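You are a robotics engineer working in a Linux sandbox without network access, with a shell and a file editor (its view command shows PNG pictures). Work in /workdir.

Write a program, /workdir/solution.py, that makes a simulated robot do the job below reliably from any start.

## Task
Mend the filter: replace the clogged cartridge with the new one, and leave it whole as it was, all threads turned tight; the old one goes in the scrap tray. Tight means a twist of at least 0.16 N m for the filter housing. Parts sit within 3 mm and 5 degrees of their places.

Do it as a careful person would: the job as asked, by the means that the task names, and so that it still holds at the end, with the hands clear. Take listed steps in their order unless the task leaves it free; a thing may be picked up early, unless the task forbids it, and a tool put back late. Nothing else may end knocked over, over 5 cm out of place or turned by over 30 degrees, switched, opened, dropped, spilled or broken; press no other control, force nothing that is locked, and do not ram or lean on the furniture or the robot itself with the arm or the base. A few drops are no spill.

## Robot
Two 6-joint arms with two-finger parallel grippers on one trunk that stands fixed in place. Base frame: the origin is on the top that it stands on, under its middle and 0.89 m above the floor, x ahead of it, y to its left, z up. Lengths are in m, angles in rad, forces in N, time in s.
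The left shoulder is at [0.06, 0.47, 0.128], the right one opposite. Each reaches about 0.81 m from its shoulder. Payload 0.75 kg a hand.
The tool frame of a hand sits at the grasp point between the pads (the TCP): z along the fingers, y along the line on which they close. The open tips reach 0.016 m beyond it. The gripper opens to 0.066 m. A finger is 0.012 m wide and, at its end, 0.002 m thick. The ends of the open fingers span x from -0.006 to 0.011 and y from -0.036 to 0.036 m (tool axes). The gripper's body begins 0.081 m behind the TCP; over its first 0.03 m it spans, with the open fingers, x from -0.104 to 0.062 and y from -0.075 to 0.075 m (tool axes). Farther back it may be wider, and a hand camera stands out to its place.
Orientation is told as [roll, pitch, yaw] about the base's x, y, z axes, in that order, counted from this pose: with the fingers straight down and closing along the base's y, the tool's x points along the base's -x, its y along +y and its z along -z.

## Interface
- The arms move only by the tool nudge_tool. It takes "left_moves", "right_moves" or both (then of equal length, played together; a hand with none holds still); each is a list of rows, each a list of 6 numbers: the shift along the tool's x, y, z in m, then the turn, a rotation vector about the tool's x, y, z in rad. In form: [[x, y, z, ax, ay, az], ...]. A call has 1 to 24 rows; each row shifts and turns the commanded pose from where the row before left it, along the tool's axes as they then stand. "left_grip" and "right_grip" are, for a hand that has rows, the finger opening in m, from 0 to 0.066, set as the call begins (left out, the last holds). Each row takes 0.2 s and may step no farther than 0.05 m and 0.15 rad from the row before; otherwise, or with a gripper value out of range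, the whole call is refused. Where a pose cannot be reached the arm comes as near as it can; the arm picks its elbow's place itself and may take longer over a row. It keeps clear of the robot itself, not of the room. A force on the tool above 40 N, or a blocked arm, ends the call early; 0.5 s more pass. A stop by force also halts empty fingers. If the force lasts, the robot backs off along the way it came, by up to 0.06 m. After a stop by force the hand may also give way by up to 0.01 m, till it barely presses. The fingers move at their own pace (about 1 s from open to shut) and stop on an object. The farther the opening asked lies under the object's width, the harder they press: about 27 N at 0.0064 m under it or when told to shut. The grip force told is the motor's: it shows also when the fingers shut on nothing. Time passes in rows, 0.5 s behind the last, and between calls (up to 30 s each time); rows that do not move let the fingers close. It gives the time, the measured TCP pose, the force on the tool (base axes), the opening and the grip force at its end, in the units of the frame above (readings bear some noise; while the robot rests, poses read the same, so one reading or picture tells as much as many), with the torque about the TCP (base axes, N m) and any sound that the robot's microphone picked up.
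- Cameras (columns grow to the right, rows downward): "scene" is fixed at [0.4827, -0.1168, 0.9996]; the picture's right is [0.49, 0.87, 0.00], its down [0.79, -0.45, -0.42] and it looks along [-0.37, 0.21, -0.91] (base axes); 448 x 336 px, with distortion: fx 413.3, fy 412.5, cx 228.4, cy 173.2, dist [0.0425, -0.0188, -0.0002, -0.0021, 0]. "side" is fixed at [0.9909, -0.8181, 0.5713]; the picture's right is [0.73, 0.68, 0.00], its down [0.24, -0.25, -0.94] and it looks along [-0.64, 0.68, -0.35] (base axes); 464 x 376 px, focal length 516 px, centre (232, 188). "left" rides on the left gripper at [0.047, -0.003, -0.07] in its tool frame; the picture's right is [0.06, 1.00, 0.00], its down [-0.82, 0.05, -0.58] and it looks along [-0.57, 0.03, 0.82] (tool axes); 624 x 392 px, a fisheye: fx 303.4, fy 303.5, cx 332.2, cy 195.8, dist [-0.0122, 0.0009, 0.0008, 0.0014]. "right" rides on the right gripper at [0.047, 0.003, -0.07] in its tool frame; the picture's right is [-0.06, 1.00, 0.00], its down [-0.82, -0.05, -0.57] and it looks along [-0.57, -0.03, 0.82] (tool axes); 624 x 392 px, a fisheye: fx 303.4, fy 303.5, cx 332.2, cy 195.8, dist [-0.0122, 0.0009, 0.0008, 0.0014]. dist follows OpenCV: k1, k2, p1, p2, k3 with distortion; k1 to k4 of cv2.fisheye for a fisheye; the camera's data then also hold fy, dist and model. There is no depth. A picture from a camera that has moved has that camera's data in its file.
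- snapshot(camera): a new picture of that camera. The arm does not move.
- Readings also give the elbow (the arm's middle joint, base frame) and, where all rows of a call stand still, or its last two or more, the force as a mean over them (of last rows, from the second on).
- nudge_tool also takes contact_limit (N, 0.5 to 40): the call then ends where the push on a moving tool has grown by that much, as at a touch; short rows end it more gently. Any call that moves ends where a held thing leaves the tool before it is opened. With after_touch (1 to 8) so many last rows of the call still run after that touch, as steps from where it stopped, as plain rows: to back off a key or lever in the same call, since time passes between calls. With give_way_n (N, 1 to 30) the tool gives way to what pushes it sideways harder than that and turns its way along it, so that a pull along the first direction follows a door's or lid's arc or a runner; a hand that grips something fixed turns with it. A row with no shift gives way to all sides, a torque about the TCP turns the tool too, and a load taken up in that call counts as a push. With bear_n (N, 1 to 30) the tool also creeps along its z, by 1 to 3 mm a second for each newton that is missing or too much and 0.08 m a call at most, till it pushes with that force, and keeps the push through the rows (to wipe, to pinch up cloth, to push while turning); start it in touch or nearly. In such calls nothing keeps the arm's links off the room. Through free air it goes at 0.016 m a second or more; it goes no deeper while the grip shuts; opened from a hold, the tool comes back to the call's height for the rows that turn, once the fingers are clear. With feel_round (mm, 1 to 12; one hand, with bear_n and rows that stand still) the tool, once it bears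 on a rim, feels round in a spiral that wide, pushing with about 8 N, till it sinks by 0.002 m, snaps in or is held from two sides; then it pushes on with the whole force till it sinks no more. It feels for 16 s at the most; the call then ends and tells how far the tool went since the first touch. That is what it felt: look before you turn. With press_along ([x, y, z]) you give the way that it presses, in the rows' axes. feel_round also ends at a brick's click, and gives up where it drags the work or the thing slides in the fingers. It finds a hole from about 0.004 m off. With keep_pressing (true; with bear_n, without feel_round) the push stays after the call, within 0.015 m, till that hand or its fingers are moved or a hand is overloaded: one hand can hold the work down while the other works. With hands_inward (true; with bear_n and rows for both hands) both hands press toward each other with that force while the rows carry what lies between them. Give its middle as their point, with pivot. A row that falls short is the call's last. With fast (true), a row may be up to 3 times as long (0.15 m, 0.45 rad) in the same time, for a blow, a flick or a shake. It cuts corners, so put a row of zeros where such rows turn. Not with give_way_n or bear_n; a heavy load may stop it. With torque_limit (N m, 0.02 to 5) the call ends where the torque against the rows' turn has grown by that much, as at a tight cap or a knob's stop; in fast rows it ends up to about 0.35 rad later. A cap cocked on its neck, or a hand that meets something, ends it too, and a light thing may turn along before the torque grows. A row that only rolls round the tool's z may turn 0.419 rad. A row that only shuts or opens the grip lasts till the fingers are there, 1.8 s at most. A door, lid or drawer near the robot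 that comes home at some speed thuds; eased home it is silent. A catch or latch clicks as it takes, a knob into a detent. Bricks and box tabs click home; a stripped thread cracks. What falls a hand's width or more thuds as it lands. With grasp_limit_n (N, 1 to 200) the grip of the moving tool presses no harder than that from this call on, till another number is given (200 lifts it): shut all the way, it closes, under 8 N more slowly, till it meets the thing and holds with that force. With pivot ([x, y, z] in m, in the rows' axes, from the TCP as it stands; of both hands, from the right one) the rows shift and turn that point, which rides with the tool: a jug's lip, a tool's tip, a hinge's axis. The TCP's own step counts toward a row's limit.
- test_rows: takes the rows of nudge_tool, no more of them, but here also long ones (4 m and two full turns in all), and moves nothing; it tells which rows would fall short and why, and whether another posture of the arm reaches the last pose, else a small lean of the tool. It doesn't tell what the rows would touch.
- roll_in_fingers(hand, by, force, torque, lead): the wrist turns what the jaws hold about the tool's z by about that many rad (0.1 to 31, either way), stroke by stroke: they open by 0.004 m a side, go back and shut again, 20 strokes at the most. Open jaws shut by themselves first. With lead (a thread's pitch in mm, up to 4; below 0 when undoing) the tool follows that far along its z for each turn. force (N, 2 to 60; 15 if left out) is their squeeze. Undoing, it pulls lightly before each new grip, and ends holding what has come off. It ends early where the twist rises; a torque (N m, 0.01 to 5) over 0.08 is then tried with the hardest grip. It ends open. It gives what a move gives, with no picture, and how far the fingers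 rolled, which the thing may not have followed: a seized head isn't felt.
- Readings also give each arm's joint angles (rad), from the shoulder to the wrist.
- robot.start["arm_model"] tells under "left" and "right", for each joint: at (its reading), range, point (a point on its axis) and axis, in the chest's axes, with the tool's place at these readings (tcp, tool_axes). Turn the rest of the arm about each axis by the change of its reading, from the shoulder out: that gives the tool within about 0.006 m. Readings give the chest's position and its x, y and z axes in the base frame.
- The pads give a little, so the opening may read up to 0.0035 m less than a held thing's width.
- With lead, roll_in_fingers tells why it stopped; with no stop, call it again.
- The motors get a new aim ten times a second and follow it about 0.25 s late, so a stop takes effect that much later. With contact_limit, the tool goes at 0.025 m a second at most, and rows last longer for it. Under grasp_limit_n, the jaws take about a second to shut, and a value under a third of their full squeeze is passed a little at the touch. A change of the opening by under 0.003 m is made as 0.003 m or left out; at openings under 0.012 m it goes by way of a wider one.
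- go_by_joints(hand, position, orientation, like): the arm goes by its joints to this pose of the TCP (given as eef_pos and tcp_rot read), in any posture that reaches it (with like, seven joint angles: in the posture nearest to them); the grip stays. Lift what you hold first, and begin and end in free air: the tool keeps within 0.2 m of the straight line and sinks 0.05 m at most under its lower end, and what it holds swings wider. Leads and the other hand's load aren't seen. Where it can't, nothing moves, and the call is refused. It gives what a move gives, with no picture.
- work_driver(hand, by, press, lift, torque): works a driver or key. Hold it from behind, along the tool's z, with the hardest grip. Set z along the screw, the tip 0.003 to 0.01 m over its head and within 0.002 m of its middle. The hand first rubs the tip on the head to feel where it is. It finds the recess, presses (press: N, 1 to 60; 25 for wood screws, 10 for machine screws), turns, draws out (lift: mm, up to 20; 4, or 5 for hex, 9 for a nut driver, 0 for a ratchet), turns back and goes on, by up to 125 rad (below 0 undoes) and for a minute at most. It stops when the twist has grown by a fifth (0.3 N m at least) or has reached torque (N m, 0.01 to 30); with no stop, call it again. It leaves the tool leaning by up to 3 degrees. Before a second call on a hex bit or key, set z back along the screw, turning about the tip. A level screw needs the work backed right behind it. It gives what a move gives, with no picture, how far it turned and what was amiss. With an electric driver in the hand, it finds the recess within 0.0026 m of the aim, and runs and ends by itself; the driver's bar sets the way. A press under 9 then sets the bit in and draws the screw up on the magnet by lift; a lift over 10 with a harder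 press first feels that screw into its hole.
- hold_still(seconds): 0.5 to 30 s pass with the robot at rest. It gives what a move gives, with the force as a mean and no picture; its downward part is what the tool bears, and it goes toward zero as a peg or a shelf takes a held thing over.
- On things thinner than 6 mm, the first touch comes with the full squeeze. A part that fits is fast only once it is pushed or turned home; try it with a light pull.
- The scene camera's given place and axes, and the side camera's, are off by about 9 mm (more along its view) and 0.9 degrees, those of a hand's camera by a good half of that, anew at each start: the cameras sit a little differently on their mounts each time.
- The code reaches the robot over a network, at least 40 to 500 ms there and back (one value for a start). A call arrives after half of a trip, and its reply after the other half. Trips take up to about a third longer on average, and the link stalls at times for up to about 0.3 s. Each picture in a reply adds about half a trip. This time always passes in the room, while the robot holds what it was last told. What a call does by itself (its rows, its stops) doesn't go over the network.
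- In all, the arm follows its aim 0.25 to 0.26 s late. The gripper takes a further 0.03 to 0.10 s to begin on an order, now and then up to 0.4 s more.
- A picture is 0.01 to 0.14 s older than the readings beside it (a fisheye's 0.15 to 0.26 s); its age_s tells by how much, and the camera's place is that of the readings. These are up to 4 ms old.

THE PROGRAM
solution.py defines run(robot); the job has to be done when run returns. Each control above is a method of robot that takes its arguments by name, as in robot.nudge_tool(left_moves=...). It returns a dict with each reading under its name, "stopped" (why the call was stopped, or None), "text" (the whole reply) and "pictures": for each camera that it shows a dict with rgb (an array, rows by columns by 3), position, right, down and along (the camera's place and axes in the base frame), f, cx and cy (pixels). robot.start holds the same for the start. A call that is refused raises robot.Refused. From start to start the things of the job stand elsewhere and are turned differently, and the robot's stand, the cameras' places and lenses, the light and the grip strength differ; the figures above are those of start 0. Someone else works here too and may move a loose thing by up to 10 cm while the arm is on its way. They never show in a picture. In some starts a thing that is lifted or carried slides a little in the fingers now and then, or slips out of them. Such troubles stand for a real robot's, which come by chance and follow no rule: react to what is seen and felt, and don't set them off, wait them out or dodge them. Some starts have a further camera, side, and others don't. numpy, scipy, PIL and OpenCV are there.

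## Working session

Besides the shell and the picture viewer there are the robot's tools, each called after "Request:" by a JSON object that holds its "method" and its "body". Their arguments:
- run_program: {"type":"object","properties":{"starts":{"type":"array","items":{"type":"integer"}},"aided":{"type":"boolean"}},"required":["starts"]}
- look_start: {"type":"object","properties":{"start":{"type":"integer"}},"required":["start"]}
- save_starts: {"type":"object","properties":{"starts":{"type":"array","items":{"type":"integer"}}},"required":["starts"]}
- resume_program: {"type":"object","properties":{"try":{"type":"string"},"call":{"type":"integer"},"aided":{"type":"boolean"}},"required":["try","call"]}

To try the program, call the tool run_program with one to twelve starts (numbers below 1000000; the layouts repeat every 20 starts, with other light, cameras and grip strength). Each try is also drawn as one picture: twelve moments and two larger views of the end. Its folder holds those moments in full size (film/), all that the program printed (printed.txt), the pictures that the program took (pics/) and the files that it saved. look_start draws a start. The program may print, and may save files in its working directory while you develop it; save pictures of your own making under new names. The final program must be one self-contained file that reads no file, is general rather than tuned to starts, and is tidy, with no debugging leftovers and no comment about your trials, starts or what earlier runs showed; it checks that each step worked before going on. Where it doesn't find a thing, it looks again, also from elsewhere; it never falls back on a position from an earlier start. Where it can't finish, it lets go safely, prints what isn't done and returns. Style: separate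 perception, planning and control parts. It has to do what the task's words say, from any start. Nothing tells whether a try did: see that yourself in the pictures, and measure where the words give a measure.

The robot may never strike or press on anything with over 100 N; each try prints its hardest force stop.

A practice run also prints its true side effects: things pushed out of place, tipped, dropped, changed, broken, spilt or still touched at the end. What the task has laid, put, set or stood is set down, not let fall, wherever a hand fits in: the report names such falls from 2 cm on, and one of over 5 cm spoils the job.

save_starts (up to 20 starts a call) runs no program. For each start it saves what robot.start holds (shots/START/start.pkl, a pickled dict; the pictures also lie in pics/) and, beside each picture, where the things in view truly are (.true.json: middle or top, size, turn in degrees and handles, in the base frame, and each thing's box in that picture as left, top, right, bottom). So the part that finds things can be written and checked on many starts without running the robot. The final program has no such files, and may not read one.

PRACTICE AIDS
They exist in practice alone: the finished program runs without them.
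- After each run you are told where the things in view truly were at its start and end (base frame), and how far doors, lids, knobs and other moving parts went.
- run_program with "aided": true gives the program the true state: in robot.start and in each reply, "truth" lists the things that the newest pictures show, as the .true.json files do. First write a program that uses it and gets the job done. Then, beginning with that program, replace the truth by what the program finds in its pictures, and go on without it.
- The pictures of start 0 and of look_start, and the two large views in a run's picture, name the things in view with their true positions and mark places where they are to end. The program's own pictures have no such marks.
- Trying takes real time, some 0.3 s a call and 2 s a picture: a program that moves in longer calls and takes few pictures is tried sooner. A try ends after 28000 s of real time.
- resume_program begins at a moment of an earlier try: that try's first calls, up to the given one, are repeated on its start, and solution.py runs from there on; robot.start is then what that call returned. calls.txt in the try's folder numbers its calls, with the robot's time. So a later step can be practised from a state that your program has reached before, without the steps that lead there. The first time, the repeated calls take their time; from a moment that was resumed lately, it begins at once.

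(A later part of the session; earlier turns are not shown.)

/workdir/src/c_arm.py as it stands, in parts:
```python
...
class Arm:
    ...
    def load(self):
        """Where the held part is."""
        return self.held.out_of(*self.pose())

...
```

```bash
cd /workdir && cat src/e_job.py; cat dev/tail.py; cat dev/exp_topple.py
```

```text
# ========================================= planning: the steps of the job

THREAD_RISE = 0.009
STROKE = 2.1
SNUG, FIRM = 0.1, 0.22  # twists on the housing, in N m
OVER_CARTRIDGE = PLATE_HEIGHT + NEW.length + 0.02
ATTEMPTS = 6


class Job:
    """The main arm, on the scrap tray's side, does all but fit the new cartridge; that is the helper's."""

    def __init__(self, robot):
        self.robot = robot
        self.arms = [Arm(robot, side) for side in ("left", "right")]
        self.parts, self.tight = {}, None

    def attempt(self, step):
        """Do a step, afresh after each trouble; return the last trouble, or None once it has worked."""
        last = None
        for _ in range(ATTEMPTS):
            try:
                if isinstance(last, Lost) and last.part.shape in LYING:
                    self.pick_up_fallen(last.part)
                return step()
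            except (Trouble, self.robot.Refused) as trouble:
                last = trouble
                self.free_hands()
        return last

    def free_hands(self):
        for arm in self.arms:
            try:
                if arm.held:
                    let_go(arm, self.parts[arm.shape])
                arm.grip(OPEN)
                pos, rot = arm.pose()
                arm.go(at_height(pos, max(pos[2], TRAVEL_HEIGHT)), rot)
            except (Trouble, self.robot.Refused):
                arm.grip(OPEN)

    def pick_up_fallen(self, part):
        """Search the counter for a part that has fallen over; if it is there, stand it up again."""
        for arm in self.arms:
            rest(arm)
        for view in self.overviews():
            lying = search_lying(view, part.shape, COUNTER[::2, ::2])
            if lying.support > GOOD_FIT:
                tray = {NEW: self.spares_tray, OLD: self.scrap_tray}.get(part.shape)
                place = self.parking_place() if tray is None else at_height(tray, TRAY_FLOOR)
                return stand_up(self.helper if part.shape is NEW else self.main, part, lying, place)

    # ---- finding the things

    def overview(self, camera="scene"):
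        return View(self.robot.snapshot(camera=camera)["pictures"][camera])

    def overviews(self):
        """Pictures of the counter, from ever more places."""
        for camera in ("scene", "side"):
            if camera in self.robot.start["pictures"]:
                yield self.overview(camera)
        for arm in self.arms:
            travel(arm, np.array([0.24, -0.26 * arm.inward, 0.33]), tool_axes(2.4 * arm.inward))
            view = arm.look()
            rest(arm)
            yield view

    def survey(self):
        for arm in self.arms:
            rest(arm)
        self.views = []
        for view in self.overviews():
            self.views.append(view)
            self.scrap_tray, self.spares_tray = (find_tray(self.views, *tray) for tray in (SCRAP_TRAY, SPARES_TRAY))
            if self.scrap_tray is not None and self.spares_tray is not None:
                self.main, self.helper = self.arms if self.scrap_tray[1] > self.spares_tray[1] else self.arms[::-1]
                self.parts[NEW] = Part(NEW, at_height(self.spares_tray, TRAY_FLOOR + NEW.length))
                return self.find_housing()
        raise Trouble("the trays can't be found")

    def find_housing(self):
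        """Try the places before the trunk that look most like the knob, with the hand's camera."""
        arm, middle = self.main, np.array([0.25, 0.0, PLATE_HEIGHT + HOUSING.length])
        for top in likely_tops(self.views[0], HOUSING, Pose(middle, UP), 0.15, 3):
            housing = self.parts[HOUSING] = Part(HOUSING, top)
            show_fingertips(arm, top)
            with suppress(Trouble):
                spot(arm, housing, arm.linkage.bearing(top))
                return
        raise Trouble("the housing can't be found")

    def parking_place(self):
        """Bare counter for the housing, near the filter and in easy reach."""
        away = level_distance(COUNTER, self.neck.top)
        span = level_distance(COUNTER, self.main.linkage.shoulder)
        usable = ((away > 0.125) & (level_distance(COUNTER, np.zeros(3)) > 0.15) & (span > 0.17) & (span < 0.48)
                  & (COUNTER[..., 0] > 0.05) & (COUNTER[..., 0] < 0.34))
        score = np.where(usable, np.minimum(room_on_counter(self.views), 0.07) - 0.03 * away, -1)
        if score.max() < 0.03:
            raise Trouble("there is no room to stand the housing")
        return COUNTER.reshape(-1, 3)[np.argmax(score)]

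    # ---- working the thread

    def stroke_yaw(self, direction):
        """The yaw at which a stroke begins that tightens (direction 1) or undoes (-1)."""
        return (self.main.inward + direction) * STROKE / 2

    def stroke(self, direction, work):
        """Grip the knob, work it, go back with open fingers and look."""
        arm, housing = self.main, self.parts[HOUSING]
        centre(arm, housing, tool_axes(self.stroke_yaw(direction)))
        take(arm, housing)
        before = arm.pose()[1]
        work()
        arm.grip(0.06)
        arm.roll(-turn_vector(before.T @ arm.pose()[1])[2], 0.4)
        housing.move_to(housing.top, sure=False)
        if not observe(arm, housing, 0.015):
            release(arm)
            reach_for(arm, housing, yaw=self.stroke_yaw(direction))

    def rise(self):
        """How far the housing's top lies over where it was when tight."""
        return self.parts[HOUSING].top[2] - self.main.place(self.tight).top[2]

    def unscrew(self):
        """Undo the housing till it rises no more."""
        arm, housing = self.main, self.parts[HOUSING]
        reach_for(arm, housing, yaw=self.stroke_yaw(-1))
        self.tight, rises = self.tight or housing.sightings[arm.side], [-np.inf] * 2
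        for _ in range(16):
            self.stroke(-1, lambda: arm.roll(-STROKE))
            rises.append(self.rise())
            if rises[-1] > THREAD_RISE - 0.0025 and rises[-1] - rises[-3] < 0.0012:
                self.neck = Part(NECK, at_height(housing.top, RIM_HEIGHT))
                self.parts[OLD] = Part(OLD, at_height(housing.top, PLATE_HEIGHT + OLD.length))
                housing.move_to(at_height(housing.top, PLATE_HEIGHT + HOUSING.length + THREAD_RISE))
                return release(arm)
        raise Trouble("the housing doesn't come loose")

    def screw_on(self):
        """Do the housing up, in short turns once it resists, till it twice takes a firm twist."""
        arm, housing, twists = self.main, self.parts[HOUSING], [0.0]

        def wind():
            left = STROKE
            while left > 0 and min(twists[-2:]) < FIRM:
                step = 0.07 if max(twists[-3:]) > SNUG else 0.3
                arm.roll(step, 0.16)
                twists.append(arm.twist())
                left -= step
        reach_for(arm, housing, yaw=self.stroke_yaw(1))
        for _ in range(14):
            self.stroke(1, wind)
            if min(twists[-2:]) >= FIRM and self.rise() < 0.003:
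                release(arm)
                return rest(arm)
        raise Trouble("the housing doesn't come tight")

    # ---- moving the parts

    def take_housing(self):
        arm, housing = self.main, self.parts[HOUSING]
        reach_for(arm, housing, max(0.2, needed_lean(arm, self.neck.top + (NEW.length + HOUSING.length + 0.01) * UP)))
        take(arm, housing)

    def lift_housing(self):
        for height in (0.07, 0.11, OVER_CARTRIDGE):
            carry(self.main, at_height(self.parts[HOUSING].top, height), pace=0.02)

    def park_housing(self):
        place = self.parking_place()
        self.take_housing()
        if not comes_free(self.main):
            self.free_hands()
            self.unscrew()
            raise Trouble("the thread still holds the housing")
        self.lift_housing()
        set_down(self.main, self.parts[HOUSING], place)

    def scrap_old(self):
        arm, old = self.main, self.parts[OLD]
        reach_for(arm, old, max(0.1, needed_lean(arm, old.top + 0.04 * UP)))
        if old.sure and old.top[2] > TRAY_FLOOR + OLD.length + 0.01:
            self.neck.move_to(at_height(old.top, RIM_HEIGHT))
        take(arm, old)
        carry(arm, at_height(old.top, RIM_HEIGHT + 0.02), pace=0.01)
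        carry(arm, at_height(old.top, HOUSING.length + 0.02))
        self.hover_over_scrap_tray()
        set_down(arm, old, at_height(self.scrap_tray, TRAY_FLOOR))
        rest(arm)
        tray = find_tray([self.overview()], *SCRAP_TRAY)
        if tray is not None and level_distance(tray, old.top) > 0.07:
            self.scrap_tray, old.sure = tray, False
            raise Trouble("the clogged cartridge isn't in the scrap tray")

    def hover_over_scrap_tray(self):
        """Carry the load over the scrap tray, as it stands now."""
        arm, level = self.main, self.main.foot()[2]
        for aside in (0.0, 0.0, 0.1, 0.0, 0.16, 0.0):
            carry(arm, at_height(self.scrap_tray + [aside, 0, 0], level))
            tray = find_tray([check_load(arm), self.overview()], *SCRAP_TRAY)
            if tray is not None:
                self.scrap_tray = tray
                if level_distance(tray, arm.foot()) < 0.04:
                    return
        raise Trouble("the scrap tray can't be found")

    def fit_new(self):
        arm, new, neck = self.helper, self.parts[NEW], self.neck
        show_fingertips(arm, new.top)
        reach_for(arm, new, max(0.1, needed_lean(arm, neck.top + (NEW.length + 0.02) * UP)),
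                  0.0 if level_distance(new.top, arm.linkage.shoulder) < 0.35 else None)
        take(arm, new)
        arm.go(arm.pose()[0] + (SPOUT_HEIGHT + 0.025 - arm.foot()[2]) * UP, arm.pose()[1])
        spot(arm, neck, arm.linkage.bearing(neck.top))
        carry(arm, at_height(neck.top, SPOUT_HEIGHT + 0.025))
        carry(arm, neck.top + 0.07 * UP)
        observe(arm, neck, 0.02, check_load(arm))
        if not any(self.enter_neck() for _ in range(4)):
            carry(arm, at_height(neck.top, SPOUT_HEIGHT + 0.025))
            set_down(arm, new, new.top - NEW.length * UP)
            raise Trouble("the new cartridge doesn't go into the neck")
        new.move_to(at_height(neck.top, PLATE_HEIGHT + NEW.length), sure=False)
        release(arm)
        if not observe(arm, new, 0.02):
            spot(arm, new, arm.linkage.bearing(new.top))
        if new.top[2] > PLATE_HEIGHT + NEW.length + 0.006 or level_distance(new.top, neck.top) > 0.01:
            raise Trouble("the new cartridge doesn't sit in the neck")
        new.move_to(at_height(new.top, PLATE_HEIGHT + NEW.length))
        rest(arm)

    def enter_neck(self):
        """Aim the held cartridge at the neck by sight and lower it; tell whether it went in."""
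        arm, neck = self.helper, self.neck

        def landing():
            return arm.landing(arm.foot(), RIM_HEIGHT - 0.002)
        carry(arm, neck.top + 0.012 * UP, 0.004, 0.02)
        for _ in range(3):
            observe(arm, neck, 0.015, check_load(arm))
            if level_distance(landing(), neck.top) < 0.0006:
                break
            arm.trim(landing, neck.top, 0.0004)
        arm.dip(arm.foot(), RIM_HEIGHT - 0.008)
        return lower(arm, at_height(neck.top, PLATE_HEIGHT - 0.006), 0.004) < RIM_HEIGHT - PLATE_HEIGHT

    def refit_housing(self):
        arm, housing, neck = self.main, self.parts[HOUSING], self.neck
        rest(self.helper)
        self.take_housing()
        self.lift_housing()
        self.slip_over_cartridge()
        any(self.aim_at_neck(yaw * self.helper.inward) for yaw in (2.4, 2.7, 2.0))
        arm.dip(arm.foot(), RIM_HEIGHT - 0.01)
        rest(self.helper)
        housing.move_to(at_height(neck.top, arm.load().top[2]), sure=False)
        release(arm)
        reach_for(arm, housing, yaw=self.stroke_yaw(1))
        if self.rise() > THREAD_RISE + 0.0025 or level_distance(housing.top, neck.top) > 0.03:
            raise Trouble("the housing doesn't seat on the neck")

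    def slip_over_cartridge(self):
        """Bring the held housing down round the new cartridge, to just over the neck."""
        arm, new, neck = self.main, self.parts[NEW], self.neck
        spot(arm, new, arm.linkage.bearing(new.top))
        neck.move_to(at_height(new.top, RIM_HEIGHT))
        for height in (OVER_CARTRIDGE, OVER_CARTRIDGE - 0.012):
            carry(arm, at_height(neck.top, height), 0.004, 0.02)
            arm.trim(arm.foot, neck.top, 0.0015)
        if lower(arm, at_height(neck.top, new.top[2] - 0.015)) > 0.009:
            carry(arm, at_height(neck.top, OVER_CARTRIDGE))
            set_down(arm, self.parts[HOUSING], self.parking_place())
            raise Trouble("the housing doesn't go over the cartridge")
        for height in (0.075, RIM_HEIGHT + 0.014):
            carry(arm, at_height(neck.top, height), 0.004, 0.02)
            arm.trim(arm.foot, neck.top, 0.002)
        check_load(arm)

    def aim_at_neck(self, yaw):
        """The housing hides the neck from the hand that holds it, so aim it by what the helper sees of
        the two when it faces along a yaw; tell whether it saw them."""
        arm, helper, neck = self.main, self.helper, self.neck

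        def landing():
            return arm.landing(arm.foot(), RIM_HEIGHT)
        travel(helper, at_height(neck.top - 0.22 * heading(yaw), TRAVEL_HEIGHT), tool_axes(yaw))
        for _ in range(3):
            way = way_to_neck(helper, arm.foot())
            if way is None:
                return False
            neck.move_to(arm.foot() + way)
            miss = level_distance(landing(), neck.top)
            arm.trim(landing, neck.top, 0.0008)
            if miss < 0.003:
                break
        return True


def run(robot):
    job = Job(robot)
    steps = [(job.survey, "find the filter and the trays"),
             (job.unscrew, "unscrew the housing"),
             (job.park_housing, "take the housing off"),
             (job.scrap_old, "put the clogged cartridge in the scrap tray"),
             (job.fit_new, "fit the new cartridge"),
             (job.refit_housing, "put the housing back"),
             (job.screw_on, "turn the housing tight")]
    for done, (step, _) in enumerate(steps):
        trouble = job.attempt(step)
        if trouble:
            print(f"Stopped: {trouble}. Not done: {'; '.join(name for _, name in steps[done:])}.")
            return
    print("The filter has its new cartridge and is tight; the old one is in the scrap tray.")


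# ---------------------------------------------------------------- development recorder (not in the final file)
import pickle, sys, traceback
np.set_printoptions(precision=4, suppress=True, linewidth=250)
_LOG, _PICS, _STATE = [], [], dict(truth={}, calls=0, t=0, pic=-1)
_MOVES = []
_NAMES = {"housing": "filter housing", "new cartridge": "new cartridge", "clogged cartridge": "clogged cartridge"}
def note(*a): _LOG.append(" ".join(str(x) for x in a))
def _mm(v): return np.round(np.asarray(v) * 1000, 1).tolist()
class _Robot:
    def __init__(s, r): s.r, s.start, s.Refused = r, r.start, r.Refused
    def __getattr__(s, name):
        def call(**kw):
            rep = getattr(s.r, name)(**kw); _STATE["calls"] += 1; _STATE["t"] = rep.get("t", _STATE["t"])
            if name == "snapshot":
                _STATE["pic"] += 1
                _STATE["truth"] = {t["name"]: t for t in rep.get("truth") or []}
                _PICS.append(dict(cam=kw["camera"], pic={k: v for k, v in rep["pictures"][kw["camera"]].items() if k != "rgb"},
                                  png=cv2.imencode(".jpg", rep["pictures"][kw["camera"]]["rgb"], [1, 97])[1], truth=_STATE["truth"], fits=[], call=_STATE["calls"]))
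            return rep
        return call
_send0 = Arm.send
def _send(s, rows, grip=None, **o):
    q0, a1 = s.joints, s.aim
    try: r = _send0(s, rows, grip, **o)
    except Slipped as e: note(f"#{_STATE['calls']} t{_STATE['t']} SLIP", e, _mm(s.pose()[0]), s.reply["text"].replace("\n", " | ")[:0], s.reply["stopped"], [l for l in s.reply["text"].split("\n") if "sound" in l]); raise
    _MOVES.append(dict(side=s.side, q0=q0, aim=a1, q1=s.joints, n=len(rows), o=o, grip=grip, stop=r, held=s.held is not None, lags=s.lags.copy(), ft=np.r_[s.reply[s.side + "_ft_force"], s.reply[s.side + "_ft_torque"]], J=s.linkage.chain(s.joints)[2], call=_STATE["calls"]))
    p, R = s.pose(); rep = s.reply
    extra = [l for l in rep["text"].split("\n") if l and not l.startswith(("left_", "right_", "chest", "t:", "truth"))]
    who = [f.name for f in traceback.extract_stack()[:-1] if not f.name.startswith(("_", "<", "run", "main", "follow", "swing", "settle"))][-3:]
    note(f"#{_STATE['calls']} t{rep['t']:.0f} {s.side[0]} {'/'.join(who)} n{len(rows)}", grip if grip is not None else "", {k: v for k, v in o.items() if k != 'press_along'} or "", "p", _mm(p), *(("foot", _mm(s.foot())) if s.held else ("gap", _mm(s.gap))), "Fz", rep[s.side + "_ft_force"][2], "Tz %.2f" % s.torque, ("STOP " + r[:110]) if r else "", [l[:150] for l in extra if l != r and not l.startswith("stopped")][1:] or "")
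    return r
Arm.send = _send
_search0 = search
def search(view, shape, guess, reach, *a):
    f = _search0(view, shape, guess, reach, *a)
    if shape in LYING.values(): return f
    t = _STATE["truth"].get(_NAMES.get(shape.name)); s = ""
    if t: s = "T %s tilt %s yaw %s err %s" % (t["centre"], t["tilt"], t["yaw"], _mm(f.below(shape.length / 2) - t["centre"] if shape.body and shape is not HOUSING else f.top - shape.length / 2 * UP - t["centre"]))
    note(f"   pic{_STATE['pic']} fit {shape.name} r{reach} sup {f.support:.2f} top", _mm(f.top), "d", _mm(f.top - guess.top), "ax", np.round(np.degrees(f.axis[:2]), 1), s)
    _PICS[-1]["fits"].append(dict(shape=shape.name, pose=(f.top, f.axis, f.spin, f.support), guess=(guess.top, guess.axis), reach=reach, args=a, origin=view.origin, axes=view.axes, clear=np.packbits(view.clear > 0)))
    return f
_look0 = Arm.look
def _look(s):
    old = s.seating; v = _look0(s)
    if s.seating != old: note("   seat", s.side, "%.2f" % s.seating, _mm(s.mount[0] - s.given_mount[0]))
    _PICS[-1].update(tool=s.pose(), gap=s.gap, joints=s.joints, offsets=s.offsets, mount=s.mount, held=s.held and (s.held.top, s.held.axis))
    return v
Arm.look = _look
_learn0 = Arm.learn_from
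def _learn(s, *a, **k):
    _learn0(s, *a, **k); note("      offs", np.round(s.offsets * 1000).astype(int).tolist(), "doubt", np.round(np.degrees(s.doubts()[0]), 1), _mm(s.doubts()[1]))
Arm.learn_from = _learn
def _step(name):
    f = getattr(Job, name)
    def _g(s, *a, **k):
        note("=====", name, "call", _STATE["calls"]); return f(s, *a, **k)
    setattr(Job, name, _g)
for _n in ("survey", "unscrew", "park_housing", "scrap_old", "fit_new", "refit_housing", "screw_on"): _step(_n)
_free0 = Job.free_hands
def _free(s):
    note("!!!!! TROUBLE", sys.exc_info()[1]); print("trouble at call", _STATE["calls"], sys.exc_info()[1]); return _free0(s)
Job.free_hands = _free
_tray0 = find_tray
def find_tray(views, colour, *a):
    t = _tray0(views, colour, *a); T = _STATE["truth"].get("scrap tray" if colour == "red" else "blue saucer tray")
    note("   tray", colour, len(views), None if t is None else _mm(t), T and T["centre"]); return t
_sif0 = search_in_fingers
def search_in_fingers(view, shape, pos, rot):
    f = _sif0(view, shape, pos, rot); note(f"   in fingers sup {f.support:.2f} top", _mm(f.top), "ax", np.round(np.degrees(f.axis[:2]), 1)); return f
_way0 = way_to_neck
def way_to_neck(arm, foot):
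    w = _way0(arm, foot); h, c = _STATE["truth"].get("filter housing"), _STATE["truth"].get("new cartridge")
    note("   WAY", None if w is None else _mm(w), "housing", h and (h["centre"], h["tilt"]), "cartridge", c and (c["centre"], c["tilt"])); return w
_sl0 = search_lying
def search_lying(view, shape, middles):
    f = _sl0(view, shape, middles); t = _STATE["truth"].get(_NAMES.get(shape.name))
    fl = fit_contours(view, LYING[shape], Pose(f.below(0.0978), -f.axis), 0.08, 0.01)
    note(f"   pic{_STATE['pic']} lying {shape.name} sup {f.support:.2f} flipped {fl.support:.2f} top", _mm(f.top), "axis", f.axis.round(2), t and (t["centre"], t["tilt"], "err", _mm(f.below(shape.length / 2) - t["centre"])))
    _PICS[-1]["fits"].append(dict(shape="lying " + shape.name, pose=(f.top, f.axis, f.spin, f.support), origin=view.origin, axes=view.axes, clear=np.packbits(view.clear > 0)))
    return f
_run0 = run
def run(robot):
    try: _run0(_Robot(robot))
    except Exception: traceback.print_exc(limit=-3, file=sys.stdout)
    print("calls", _STATE["calls"], "pics", len(_PICS), "t", _STATE["t"])
    open("trace.txt", "w").write("\n".join(_LOG) + "\n"); pickle.dump(_PICS, open("pics.pkl", "wb")); pickle.dump(_MOVES, open("moves.pkl", "wb"))

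# ---- practice only: lay the new cartridge down somewhere, and take pictures of it
def _exp(robot):
    job = Job(robot); job.survey()
    arm, new = job.helper, job.parts[NEW]
    rng = np.random.default_rng(int(abs(robot.start["left_eef_pos"][0] * 1e5 + robot.start["right_eef_pos"][1] * 1e6)))
    tray = new.top.copy()
    show_fingertips(arm, new.top)
    reach_for(arm, new, 0.1, 0.0 if level_distance(new.top, arm.linkage.shoulder) < 0.35 else None)
    take(arm, new)
    arm.go(arm.pose()[0] + 0.06 * UP, arm.pose()[1])
    where = at_height(tray + (rng.uniform(-0.02, 0.02, 3) if rng.random() < 0.5 else [0.13, 0.06 * arm.inward, 0]), 0.125)
    yaw = rng.uniform(-np.pi, np.pi)
    arm.go(at_height(where, 0.17), tool_axes(0, 0.1))
    arm.go(where - 0.012 * UP, turn(0.6 * heading(yaw)) @ tool_axes(0, 0.1))
    release(arm)
    rest(arm); note('===== pick up'); job.pick_up_fallen(new); rest(arm); job.overview()
_run0 = _exp
```

```bash
cd /workdir && ls runs | tail -30 && grep -H "SLIP" runs/*/*/trace.txt | cut -c1-260; ls runs/024* | head -20; ls dev
```

```text
022_start25
022_start26
022_start27
022_start28
022_start29
022_start30
022_start32
023_start0
023_start1
023_start10
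023_start2
023_start25
023_start3
023_start4
023_start5
023_start6
023_start7
023_start8
023_start9
024_start0
024_start1
024_start10
024_start2
024_start25
024_start3
024_start4
024_start5
024_start6
024_start8
024_start9
runs/024_start0:
calls.txt
film
film.png
moves.pkl
pics
pics.pkl
printed.txt
solution.py
trace.txt

runs/024_start1:
calls.txt
film
film.png
moves.pkl
pics
pics.pkl
printed.txt
solution.py
ana1.py
base.py
cal.py
crop.py
ctl0.py
e1.py
e2.py
e3.py
e4.py
e5.py
e6.py
evalfit.py
exp_topple.py
falsefit.py
fits.py
geo.py
land.py
lib.py
lyfit.py
lying.py
moved.py
mv.py
prof.py
refit.py
show.py
solution_017.py
solution_020_dev.py
src_019
src_022
t1.py
tail.py
top.py
traytest.pygrep: runs/*/*/trace.txt: No such file or directory
```

```bash
cd /workdir && grep -H "SLIP" runs/*/trace.txt | cut -c1-260; ls runs | cut -c1-3 | uniq -c | tr '\n' ' '; grep -H "trouble" runs/01[5-9]*/printed.txt runs/02[0-2]*/printed.txt | cut -c1-200
```

```text
runs/019_start1/trace.txt:#137 t239.1 SLIP the new cartridge has slipped out of the fingers [41.8, -252.6, 177.8]  stopped in row 5 (right hand): the held thing left the tool; the commanded pose is now the measured one []
runs/019_start9/trace.txt:#150 t279.8 SLIP the new cartridge has slipped out of the fingers [108.9, 284.6, 228.7]  stopped in row 7 (left hand): the held thing left the tool; the commanded pose is now the measured one []
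runs/019_start9/trace.txt:#202 t375.0 SLIP the housing has slipped out of the fingers [243.4, -124.5, 214.6]  stopped in row 8 (right hand): the held thing left the tool; the commanded pose is now the measured one []
runs/020_start17/trace.txt:#184 t320.0 SLIP the housing has slipped out of the fingers [332.3, 198.5, 203.2]  stopped in row 10 (left hand): the held thing left the tool; the commanded pose is now the measured one []
runs/022_start25/trace.txt:#146 t289.1 SLIP the new cartridge has slipped out of the fingers [27.7, -251.8, 208.6]  stopped in row 6 (right hand): the held thing left the tool; the commanded pose is now the measured one []
      1 002       1 003       1 004       1 005       1 006       1 007       1 008       1 009       1 010       1 011       1 012      12 013       4 014       3 015       3 016       4 017       1 018      12 019      12 020       1 021      12 022      12 023      11 024 runs/020_start11/printed.txt:trouble at call 204 the housing is lost from view as the hand comes near
runs/020_start11/printed.txt:trouble at call 216 the housing is lost from view as the hand comes near
runs/020_start11/printed.txt:trouble at call 226 the housing is lost from view as the hand comes near
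runs/020_start11/printed.txt:trouble at call 236 the housing is lost from view as the hand comes near
runs/020_start11/printed.txt:trouble at call 246 the housing is lost from view as the hand comes near
runs/020_start11/printed.txt:trouble at call 257 the housing is lost from view as the hand comes near
runs/020_start15/printed.txt:trouble at call 219 the housing doesn't seat on the neck
runs/020_start17/printed.txt:trouble at call 184 the housing has slipped out of the fingers
runs/020_start21/printed.txt:trouble at call 224 the housing can't be found
runs/020_start21/printed.txt:trouble at call 237 the housing can't be found
runs/020_start21/printed.txt:trouble at call 251 the housing is lost from view as the hand comes near
runs/020_start21/printed.txt:trouble at call 261 the housing is lost from view as the hand comes near
runs/020_start21/printed.txt:trouble at call 273 the housing is lost from view as the hand comes near
runs/020_start21/printed.txt:trouble at call 283 the housing is lost from view as the hand comes near
runs/022_start25/printed.txt:trouble at call 146 the new cartridge has slipped out of the fingers
runs/022_start25/printed.txt:trouble at call 162 the new cartridge can't be found
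runs/022_start25/printed.txt:trouble at call 176 the new cartridge can't be found
runs/022_start25/printed.txt:trouble at call 190 the new cartridge can't be found
runs/022_start25/printed.txt:trouble at call 204 the new cartridge can't be found
runs/022_start25/printed.txt:trouble at call 218 the new cartridge can't be found
```

```bash
cd /workdir && python3 - <<'E'
import json,glob
for s in range(20):
    T={}
    for f in glob.glob(f'shots/{s}/pics/*.true.json'):
        d=json.load(open(f)); d=d if isinstance(d,list) else d.get('things',d)
        for t in d: T[t['name']]=t
    if s==0:
        for n,t in T.items(): print(n,{k:v for k,v in t.items() if k not in('box',)})
    print(s,' | '.join(f"{n[:12]} {t.get('centre',t.get('top'))[:2]} {t.get('yaw')}" for n,t in sorted(T.items()) if 'cartridge' not in n))
E
```

```text
water filter base {'name': 'water filter base', 'centre': [0.204, 0.009, 0.098], 'size': [0.246, 0.124, 0.196], 'yaw': 99.0, 'tilt': 0, 'foot_top_z': [0.0, 0.196]}
new cartridge {'name': 'new cartridge', 'centre': [0.124, 0.279, 0.057], 'size': [0.042, 0.042, 0.105], 'yaw': 98.0, 'tilt': 0, 'foot_top_z': [0.004, 0.109]}
filter housing {'name': 'filter housing', 'centre': [0.212, -0.037, 0.093], 'size': [0.062, 0.062, 0.136], 'yaw': 99.0, 'tilt': 0, 'foot_top_z': [0.025, 0.161]}
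scrap {'name': 'scrap', 'top': [0.075, -0.234, 0.004], 'size': [0.164, 0.124], 'yaw': 81.0}
scrap tray {'name': 'scrap tray', 'centre': [0.075, -0.234, 0.015], 'size': [0.17, 0.13, 0.03], 'yaw': 81.0, 'tilt': 0, 'foot_top_z': [0.0, 0.03]}
blue saucer tray {'name': 'blue saucer tray', 'centre': [0.086, 0.273, 0.006], 'size': [0.12, 0.16, 0.011], 'yaw': 98.0, 'tilt': 0, 'foot_top_z': [0.0, 0.011]}
0 blue saucer  [0.086, 0.273] 98.0 | filter housi [0.212, -0.037] 99.0 | scrap [0.075, -0.234] 81.0 | scrap tray [0.075, -0.234] 81.0 | water filter [0.204, 0.009] 99.0
1 blue saucer  [0.079, -0.255] -97.0 | filter housi [0.138, 0.034] -77.0 | scrap [0.121, 0.268] -68.0 | scrap tray [0.121, 0.268] -68.0 | water filter [0.148, -0.011] -77.0 | water filter [0.368, -0.096] -93.0
2 blue saucer  [0.191, -0.266] -86.0 | filter housi [0.211, 0.023] -121.0 | scrap [0.196, 0.263] -63.0 | scrap tray [0.196, 0.263] -63.0 | water filter [0.187, -0.016] -121.0 | water filter [0.471, -0.077] -79.0
3 blue saucer  [0.113, -0.303] -119.0 | filter housi [0.257, 0.002] -78.0 | scrap [0.081, 0.223] -70.0 | scrap tray [0.081, 0.223] -70.0 | water filter [0.266, -0.043] -78.0 | water filter [0.494, -0.124] -94.0
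4 blue saucer  [0.08, -0.291] -80.0 | filter housi [0.158, 0.026] -74.0 | scrap [0.044, 0.25] -71.0 | scrap tray [0.044, 0.25] -71.0 | water filter [0.171, -0.019] -74.0 | water filter [0.452, -0.06] -72.0
5 blue saucer  [0.072, -0.243] -85.0 | filter housi [0.203, 0.026] -123.0 | scrap [0.128, 0.257] -61.0 | scrap tray [0.128, 0.257] -61.0 | water filter [0.178, -0.013] -123.0 | water filter [0.463, -0.021] -91.0
6 blue saucer  [0.095, -0.284] -111.0 | filter housi [0.188, 0.035] -107.0 | scrap [0.151, 0.252] -60.0 | scrap tray [0.151, 0.252] -60.0 | water filter [0.175, -0.009] -107.0 | water filter [0.424, -0.112] -97.0
7 blue saucer  [0.14, 0.274] 75.0 | filter housi [0.192, -0.016] 99.0 | scrap [0.074, -0.234] 93.0 | scrap tray [0.074, -0.234] 93.0 | water filter [0.185, 0.029] 99.0
8 blue saucer  [0.188, -0.294] -120.0 | filter housi [0.255, 0.022] -82.0 | scrap [0.171, 0.239] -92.0 | scrap tray [0.171, 0.239] -92.0 | water filter [0.262, -0.024] -82.0 | water filter [0.492, -0.077] -88.0
9 blue saucer  [0.072, 0.289] 78.0 | filter housi [0.146, -0.006] 95.0 | scrap [0.147, -0.257] 77.0 | scrap tray [0.147, -0.257] 77.0 | water filter [0.142, 0.04] 95.0
10 blue saucer  [0.123, 0.266] 97.0 | filter housi [0.197, -0.012] 106.0 | scrap [0.058, -0.241] 100.0 | scrap tray [0.058, -0.241] 100.0 | water filter [0.184, 0.032] 106.0
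11 blue saucer  [0.088, 0.265] 80.0 | filter housi [0.179, -0.012] 81.0 | scrap [0.097, -0.231] 77.0 | scrap tray [0.097, -0.231] 77.0 | water filter [0.186, 0.033] 81.0
12 blue saucer  [0.172, -0.272] -111.0 | filter housi [0.159, 0.029] -103.0 | scrap [0.085, 0.258] -96.0 | scrap tray [0.085, 0.258] -96.0 | water filter [0.149, -0.016] -103.0 | water filter [0.461, -0.09] -111.0
13 blue saucer  [0.117, -0.27] -74.0 | filter housi [0.171, 0.009] -108.0 | scrap [0.17, 0.238] -53.0 | scrap tray [0.17, 0.238] -53.0 | water filter [0.158, -0.035] -108.0 | water filter [0.431, 0.035] -99.0
14 blue saucer  [0.203, -0.239] -105.0 | filter housi [0.202, 0.037] -104.0 | scrap [0.157, 0.274] -96.0 | scrap tray [0.157, 0.274] -96.0 | water filter [0.191, -0.007] -104.0 | water filter [0.496, -0.144] -71.0
15 blue saucer  [0.146, -0.25] -70.0 | filter housi [0.212, 0.027] -86.0 | scrap [0.173, 0.266] -91.0 | scrap tray [0.173, 0.266] -91.0 | water filter [0.216, -0.019] -86.0 | water filter [0.455, 0.072] -74.0
16 blue saucer  [0.128, 0.295] 123.0 | filter housi [0.178, -0.033] 82.0 | scrap [0.168, -0.267] 59.0 | scrap tray [0.168, -0.267] 59.0 | water filter [0.184, 0.012] 82.0
17 blue saucer  [0.18, -0.299] -109.0 | filter housi [0.142, -0.018] -80.0 | scrap [0.156, 0.191] -77.0 | scrap tray [0.156, 0.191] -77.0 | water filter [0.149, -0.063] -80.0 | water filter [0.445, -0.166] -87.0
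18 blue saucer  [0.195, -0.263] -75.0 | filter housi [0.199, 0.021] -52.0 | scrap [0.113, 0.252] -125.0 | scrap tray [0.113, 0.252] -125.0 | water filter [0.228, -0.016] -52.0 | water filter [0.496, -0.001] -90.0
19 blue saucer  [0.152, -0.275] -108.0 | filter housi [0.221, 0.062] -93.0 | scrap [0.072, 0.267] -98.0 | scrap tray [0.072, 0.267] -98.0 | water filter [0.218, 0.016] -93.0 | water filter [0.465, -0.047] -94.0
```

View /workdir/runs/024_start9/film.png

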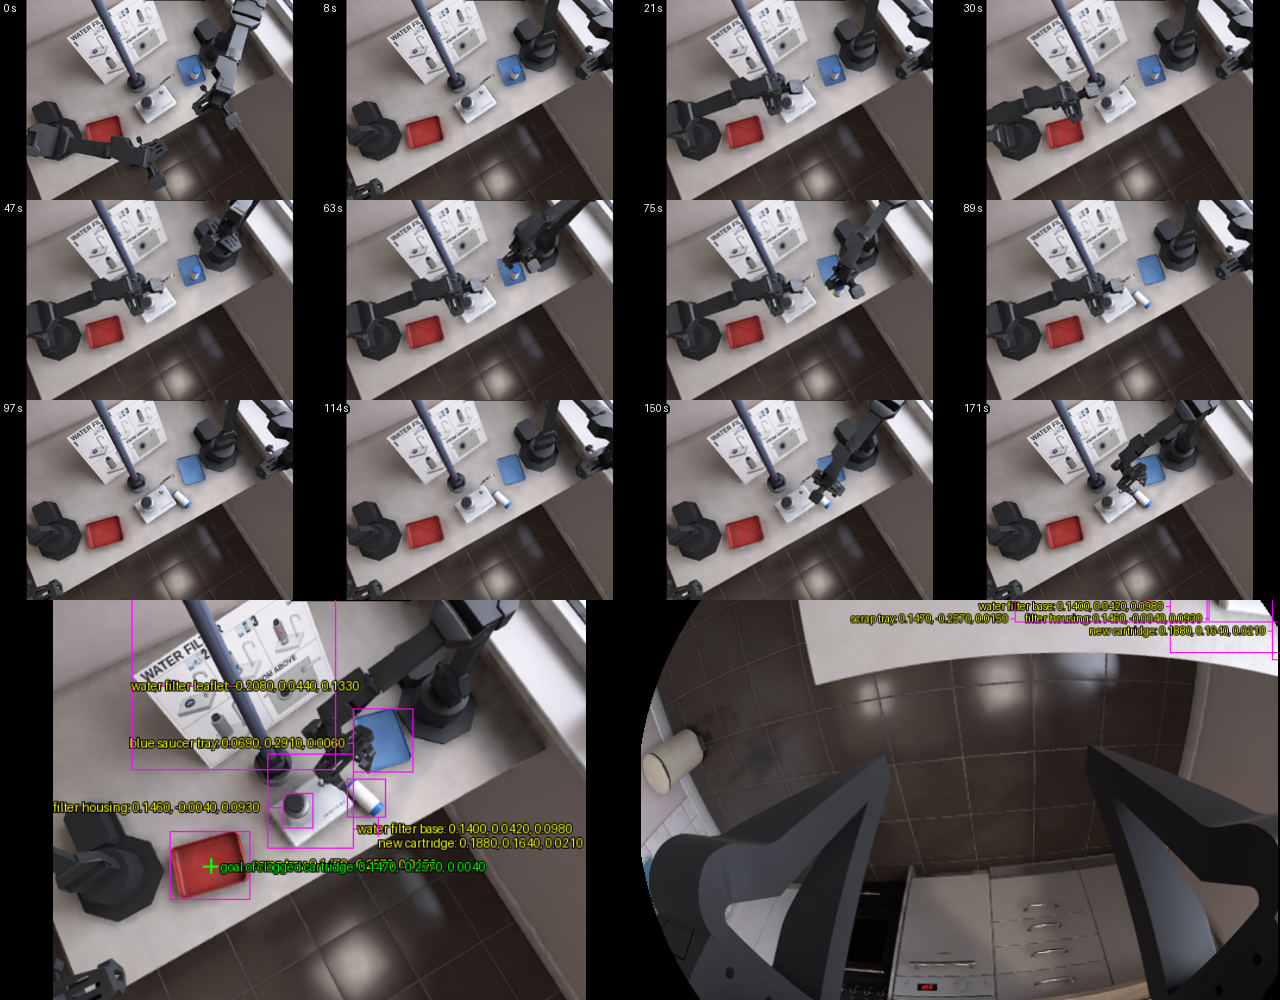

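```bash
cd /workdir && sed -n '/pick up/,$p' runs/024_start1/trace.txt | cut -c1-230; cat dev/fits.py; cat dev/lyfit.py
```

```text
===== pick up
#33 t75 l rest/travel/go n27   p [298.4, 420.3, 330.5] gap 66.0 Fz -8.2 Tz 0.05  
#34 t77 r rest/travel/go n6   p [300.2, -418.9, 330.5] gap 65.5 Fz 4.5 Tz -0.12  
   pic8 lying new cartridge sup 0.24 flipped 0.21 top [169.5, 208.6, 32.8] axis [0.93 0.36 0.02] ([0.099, -0.24, 0.057], 0, 'err', [21.5, 429.9, -25.2])
   pic9 lying new cartridge sup 0.40 flipped 0.38 top [90.9, 168.1, 20.4] axis [ 0.42 -0.91 -0.02] ([0.099, -0.24, 0.057], 0, 'err', [-30.1, 455.8, -35.6])
#38 t117 l overviews/travel/go n44   p [239.4, 257.9, 330.7] gap 66.0 Fz -6.2 Tz -0.08  
#41 t127 l rest/travel/go n44   p [299.9, 421.0, 330.4] gap 66.0 Fz -5.9 Tz 0.09  
   pic10 lying new cartridge sup 0.14 flipped 0.13 top [81.3, -257.5, 29.0] axis [-0.93  0.37 -0.02] ([0.099, -0.24, 0.057], 0, 'err', [31.1, -36.9, -27.0])
#43 t152 r overviews/travel/go n44   p [239.7, -259.5, 331.5] gap 65.5 Fz -6.2 Tz 0.13  
#46 t162 r rest/travel/go n44   p [301.9, -419.5, 329.1] gap 65.5 Fz -2.9 Tz -0.09  
   pic11 lying new cartridge sup 0.21 flipped 0.21 top [59.4, 315.7, 31.2] axis [-0.89 -0.45  0.05] ([0.099, -0.24, 0.057], 0, 'err', [7.1, 579.5, -28.6])
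#47 t176 r rest/travel/go n5   p [299.7, -421.0, 330.1] gap 65.5 Fz 5.2 Tz -0.13  
"""fits.py RUN i j k ... : draw the fits made in these pictures (negative from the end); -z crops round the fit"""
import sys; sys.path.insert(0,'/workdir/dev')
from lib import *
SH={s.name:s for s in (HOUSING,NEW,OLD,NECK,FOOT)}
SH.update({'lying '+s.name:s for s in LYING.values()})
def P(r): return pickle.load(open(sorted(glob.glob('/workdir/runs/%s'%r))[-1]+'/pics.pkl','rb'))
def pic(e): return dict(e['pic'],rgb=cv2.imdecode(e['png'],1))
def fview(e,f):
    v=View(pic(e),f['origin'],f['axes']); v.clear=np.unpackbits(f['clear'])[:v.clear.size].reshape(v.clear.shape).astype(np.float32); return v
def render(e,label,zoom=0,mask=True):
    k=zoom or 1; im=big(pic(e),k); c=None
    for f in e['fits']:
        v=fview(e,f); sh=SH[f['shape']]; pose=Pose(*f['pose'])
        if mask:
            cs,_=cv2.findContours(np.uint8(cv2.resize(v.clear,None,fx=k,fy=k)>.5),cv2.RETR_LIST,cv2.CHAIN_APPROX_SIMPLE); cv2.drawContours(im,cs,-1,(120,0,120),1)
        for ct in sh.contours:
            p=v.project(trace(ct,pose,v.origin,48)[0]); dots(im,p[::2 if zoom else 3],k,(0,255,0) if pose.support>.5 else (255,0,0),1)
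        c=v.project(pose.top); label+=' %s %.2f'%(sh.name[:4],pose.support)
    if zoom and c is not None:
        h=int(400/zoom/2); x=int(np.clip(c[0]-h,0,624-2*h)*k); y=int(np.clip(c[1]-h,0,392-2*h)*k); im=im[y:y+int(2*h*k),x:x+int(2*h*k)].copy()
    cv2.putText(im,label,(3,14),0,.5,(255,255,0),1); return im
if __name__=='__main__':
    ims=[]; zoom=0
    for a in sys.argv[1:]:
        if a.startswith('z'): zoom=float(a[1:])
        elif 'start' in a: run=a; ps=P(a)
        else: ims.append(render(ps[int(a)],'%s #%d'%(run.replace('_start','/'),int(a)%len(ps)),zoom))
    mosaic(ims,4 if zoom else 3,'/workdir/v/m.png')
import sys; sys.path.insert(0,'/workdir/dev')
from fits import *
ims=[]; shape={'new':NEW,'old':OLD,'housing':HOUSING}[sys.argv[2]]; name={'new':'new cartridge','old':'clogged cartridge','housing':'filter housing'}[sys.argv[2]]
for r in sorted(glob.glob('/workdir/runs/'+sys.argv[1])):
    ps=pickle.load(open(r+'/pics.pkl','rb'))
    for k in map(int,sys.argv[3:]):
        e=ps[k]; t=e['truth'].get(name)
        if not t or t['centre'][2]<0: continue
        p=pic(e); t0=time.time()
        if e['cam'] in('scene','side'): v=View(p); f=search_lying(v,shape,COUNTER[::2,::2])
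        else:
            pos,rot=e['tool']; v=View(p,pos+rot@e['mount'][0],e['mount'][1]@rot.T); hide_fingers(v,pos+finger_outlines(e['gap'])@rot.T)
            f=search_lying(v,shape,grid(np.array(t['centre'])+[0.012,-0.009,0],0.04,0.004))
        mid=f.below(shape.length/2); fl=fit_contours(v,LYING[shape],Pose(f.below(0.0978),-f.axis),0.08,0.01)
        print(r.split('_')[-1],e['cam'],'sup %.2f flipped %.2f'%(f.support,fl.support),'err',np.round((mid-t['centre'])*1000),'yaw %.0f tilt %.0f'%(np.degrees(np.arctan2(f.axis[1],f.axis[0])),np.degrees(np.arccos(f.axis[2]))),t['yaw'],t['tilt'],'%.1fs'%(time.time()-t0))
        c=v.project(np.array(t['centre'])); h=(90 if e['cam']!='scene' else 45); k=130/h
        im=cv2.warpAffine(p['rgb'],np.array([[k,0,130-c[0]*k],[0,k,130-c[1]*k]]),(260,260),flags=cv2.INTER_CUBIC)
        for ct in LYING[shape].contours:
            for q in (v.project(trace(ct,f,v.origin,16)[0])-c)*k+130: cv2.circle(im,tuple(np.int32(np.clip(q,-999,999)).tolist()),1,(0,255,0),-1)
        cv2.circle(im,tuple(np.int32(np.clip((v.project(f.top)-c)*k+130,-999,999)).tolist()),4,(255,0,0),-1)
        cv2.putText(im,r.split('_')[-1],(3,14),0,.5,(255,255,0),1); ims.append(im)
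mosaic(ims,6,'/workdir/v/m.png')
```

```bash
cd /workdir && sed -n '/pick up/,$p' runs/024_start2/trace.txt | cut -c1-230; python3 dev/fits.py 024_start2 -6 -5 -4 -3 -2 -1
```

```text
===== pick up
#28 t70 l rest/travel/go n25   p [299.7, 421.4, 328.9] gap 65.9 Fz -3.4 Tz -0.02  
#29 t71 r rest/travel/go n5   p [300.2, -421.5, 331.6] gap 65.9 Fz -1.8 Tz -0.08  
   pic7 lying new cartridge sup 0.60 flipped 0.54 top [179.9, -287.1, 28.5] axis [-0.89  0.45  0.06] ([0.207, -0.302, 0.028], 85, 'err', [19.6, -8.9, -2.7])
#31 t90 r stand_up/travel/go n17   p [189.8, -345.8, 251.5] gap 65.9 Fz 3.7 Tz 0.02  
   pic8 lying new cartridge sup 0.63 flipped 0.49 top [252.1, -322.7, 31.4] axis [ 0.9  -0.44  0.06] ([0.207, -0.302, 0.028], 85, 'err', [-2.0, 2.2, 0.5])
#33 t106 r stand_up/travel/go n10   p [188.6, -318.7, 129.7] gap 65.9 Fz 3.6 Tz 0.02  
   pic9 lying new cartridge sup 0.70 flipped 0.37 top [253.3, -323.5, 32.0] axis [ 0.9  -0.43  0.04] ([0.207, -0.302, 0.028], 85, 'err', [-1.0, 1.3, 1.9])
#36 t124 r pick_up_fallen/stand_up/go n28   p [243.3, -317.7, 130.2] gap 65.9 Fz -1.8 Tz -0.03  
#37 t127 r pick_up_fallen/stand_up/go n12   p [244.8, -316.6, 35.7] gap 65.9 Fz 4.3 Tz 0.03  
#38 t129 r stand_up/take/grip n1 0  p [244.4, -316.5, 35.6] gap 40.0 Fz 3.5 Tz -0.06  
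#39 t134 r pick_up_fallen/stand_up/go n21   p [242.9, -322.3, 247.1] foot [157.9, -281.1, 239.8] Fz -5.5 Tz -0.06  
#41 t141 r pick_up_fallen/stand_up/go n28   p [241.6, -317.4, 249.8] foot [188.6, -379.0, 201.2] Fz 2.3 Tz 0.09  
#42 t145 r pick_up_fallen/stand_up/go n19   p [208.8, -271.9, 251.2] foot [127.4, -272.1, 202.8] Fz -4.9 Tz -0.11  
#43 t150 r stand_up/carry/go n22   p [202.6, -272.2, 180.5] foot [207.8, -272.0, 86.0] Fz 2.0 Tz -0.05  
#44 t152 r set_down/carry/go n5   p [203.8, -270.6, 180.6] foot [208.3, -269.8, 86.0] Fz -5.2 Tz 0.08  
#45 t154 r set_down/carry/go n6   p [205.3, -271.8, 137.7] foot [209.8, -271.6, 43.1] Fz 1.6 Tz 0.02  
   pic10 fit new cartridge r0.008 sup 0.10 top [198.8, -268.4, 148.2] d [-10.7, 3.5, 0.4] ax [-0.4 -0.7] T [0.212, -0.27, 0.098] tilt 4 yaw 45.0 err [-12.8, 2.3, -2.3]
   in fingers sup 0.26 top [209.8, -272.5, 152.3] ax [-29.8  -0. ]
#47 t157 r set_down/carry/go n7   p [203.6, -271.0, 112.4] foot [208.1, -271.3, 17.8] Fz 3.0 Tz -0.06  
#48 t159 r set_down/lower/go n10   p [207.4, -270.7, 96.2] foot [212.7, -271.0, 1.7] Fz 10.5 Tz -0.22  
#49 t161 r set_down/release/grip n1 0.066  p [207.5, -270.7, 96.4] gap 65.9 Fz 0.1 Tz -0.03  
#50 t164 r set_down/release/go n8   p [207.3, -269.8, 138.3] gap 65.9 Fz -6.1 Tz 0.04  
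   pic11 fit new cartridge r0.02 sup 0.82 top [209.1, -269.1, 108.8] d [-3.6, 1.9, -0.2] ax [-0.9  0.2] T [0.213, -0.268, 0.057] tilt 0 yaw 45.0 err [-3.1, -1.3, -0.7]
      offs [0, -3, -10, 15, -5, -5] doubt 0.6 1.3
#52 t166 r rest/travel/go n9   p [203.9, -268.2, 249.9] gap 65.9 Fz -4.9 Tz 0.07  
#53 t172 r rest/travel/go n23   p [303.1, -420.9, 329.3] gap 65.9 Fz -6.6 Tz 0.12  
```

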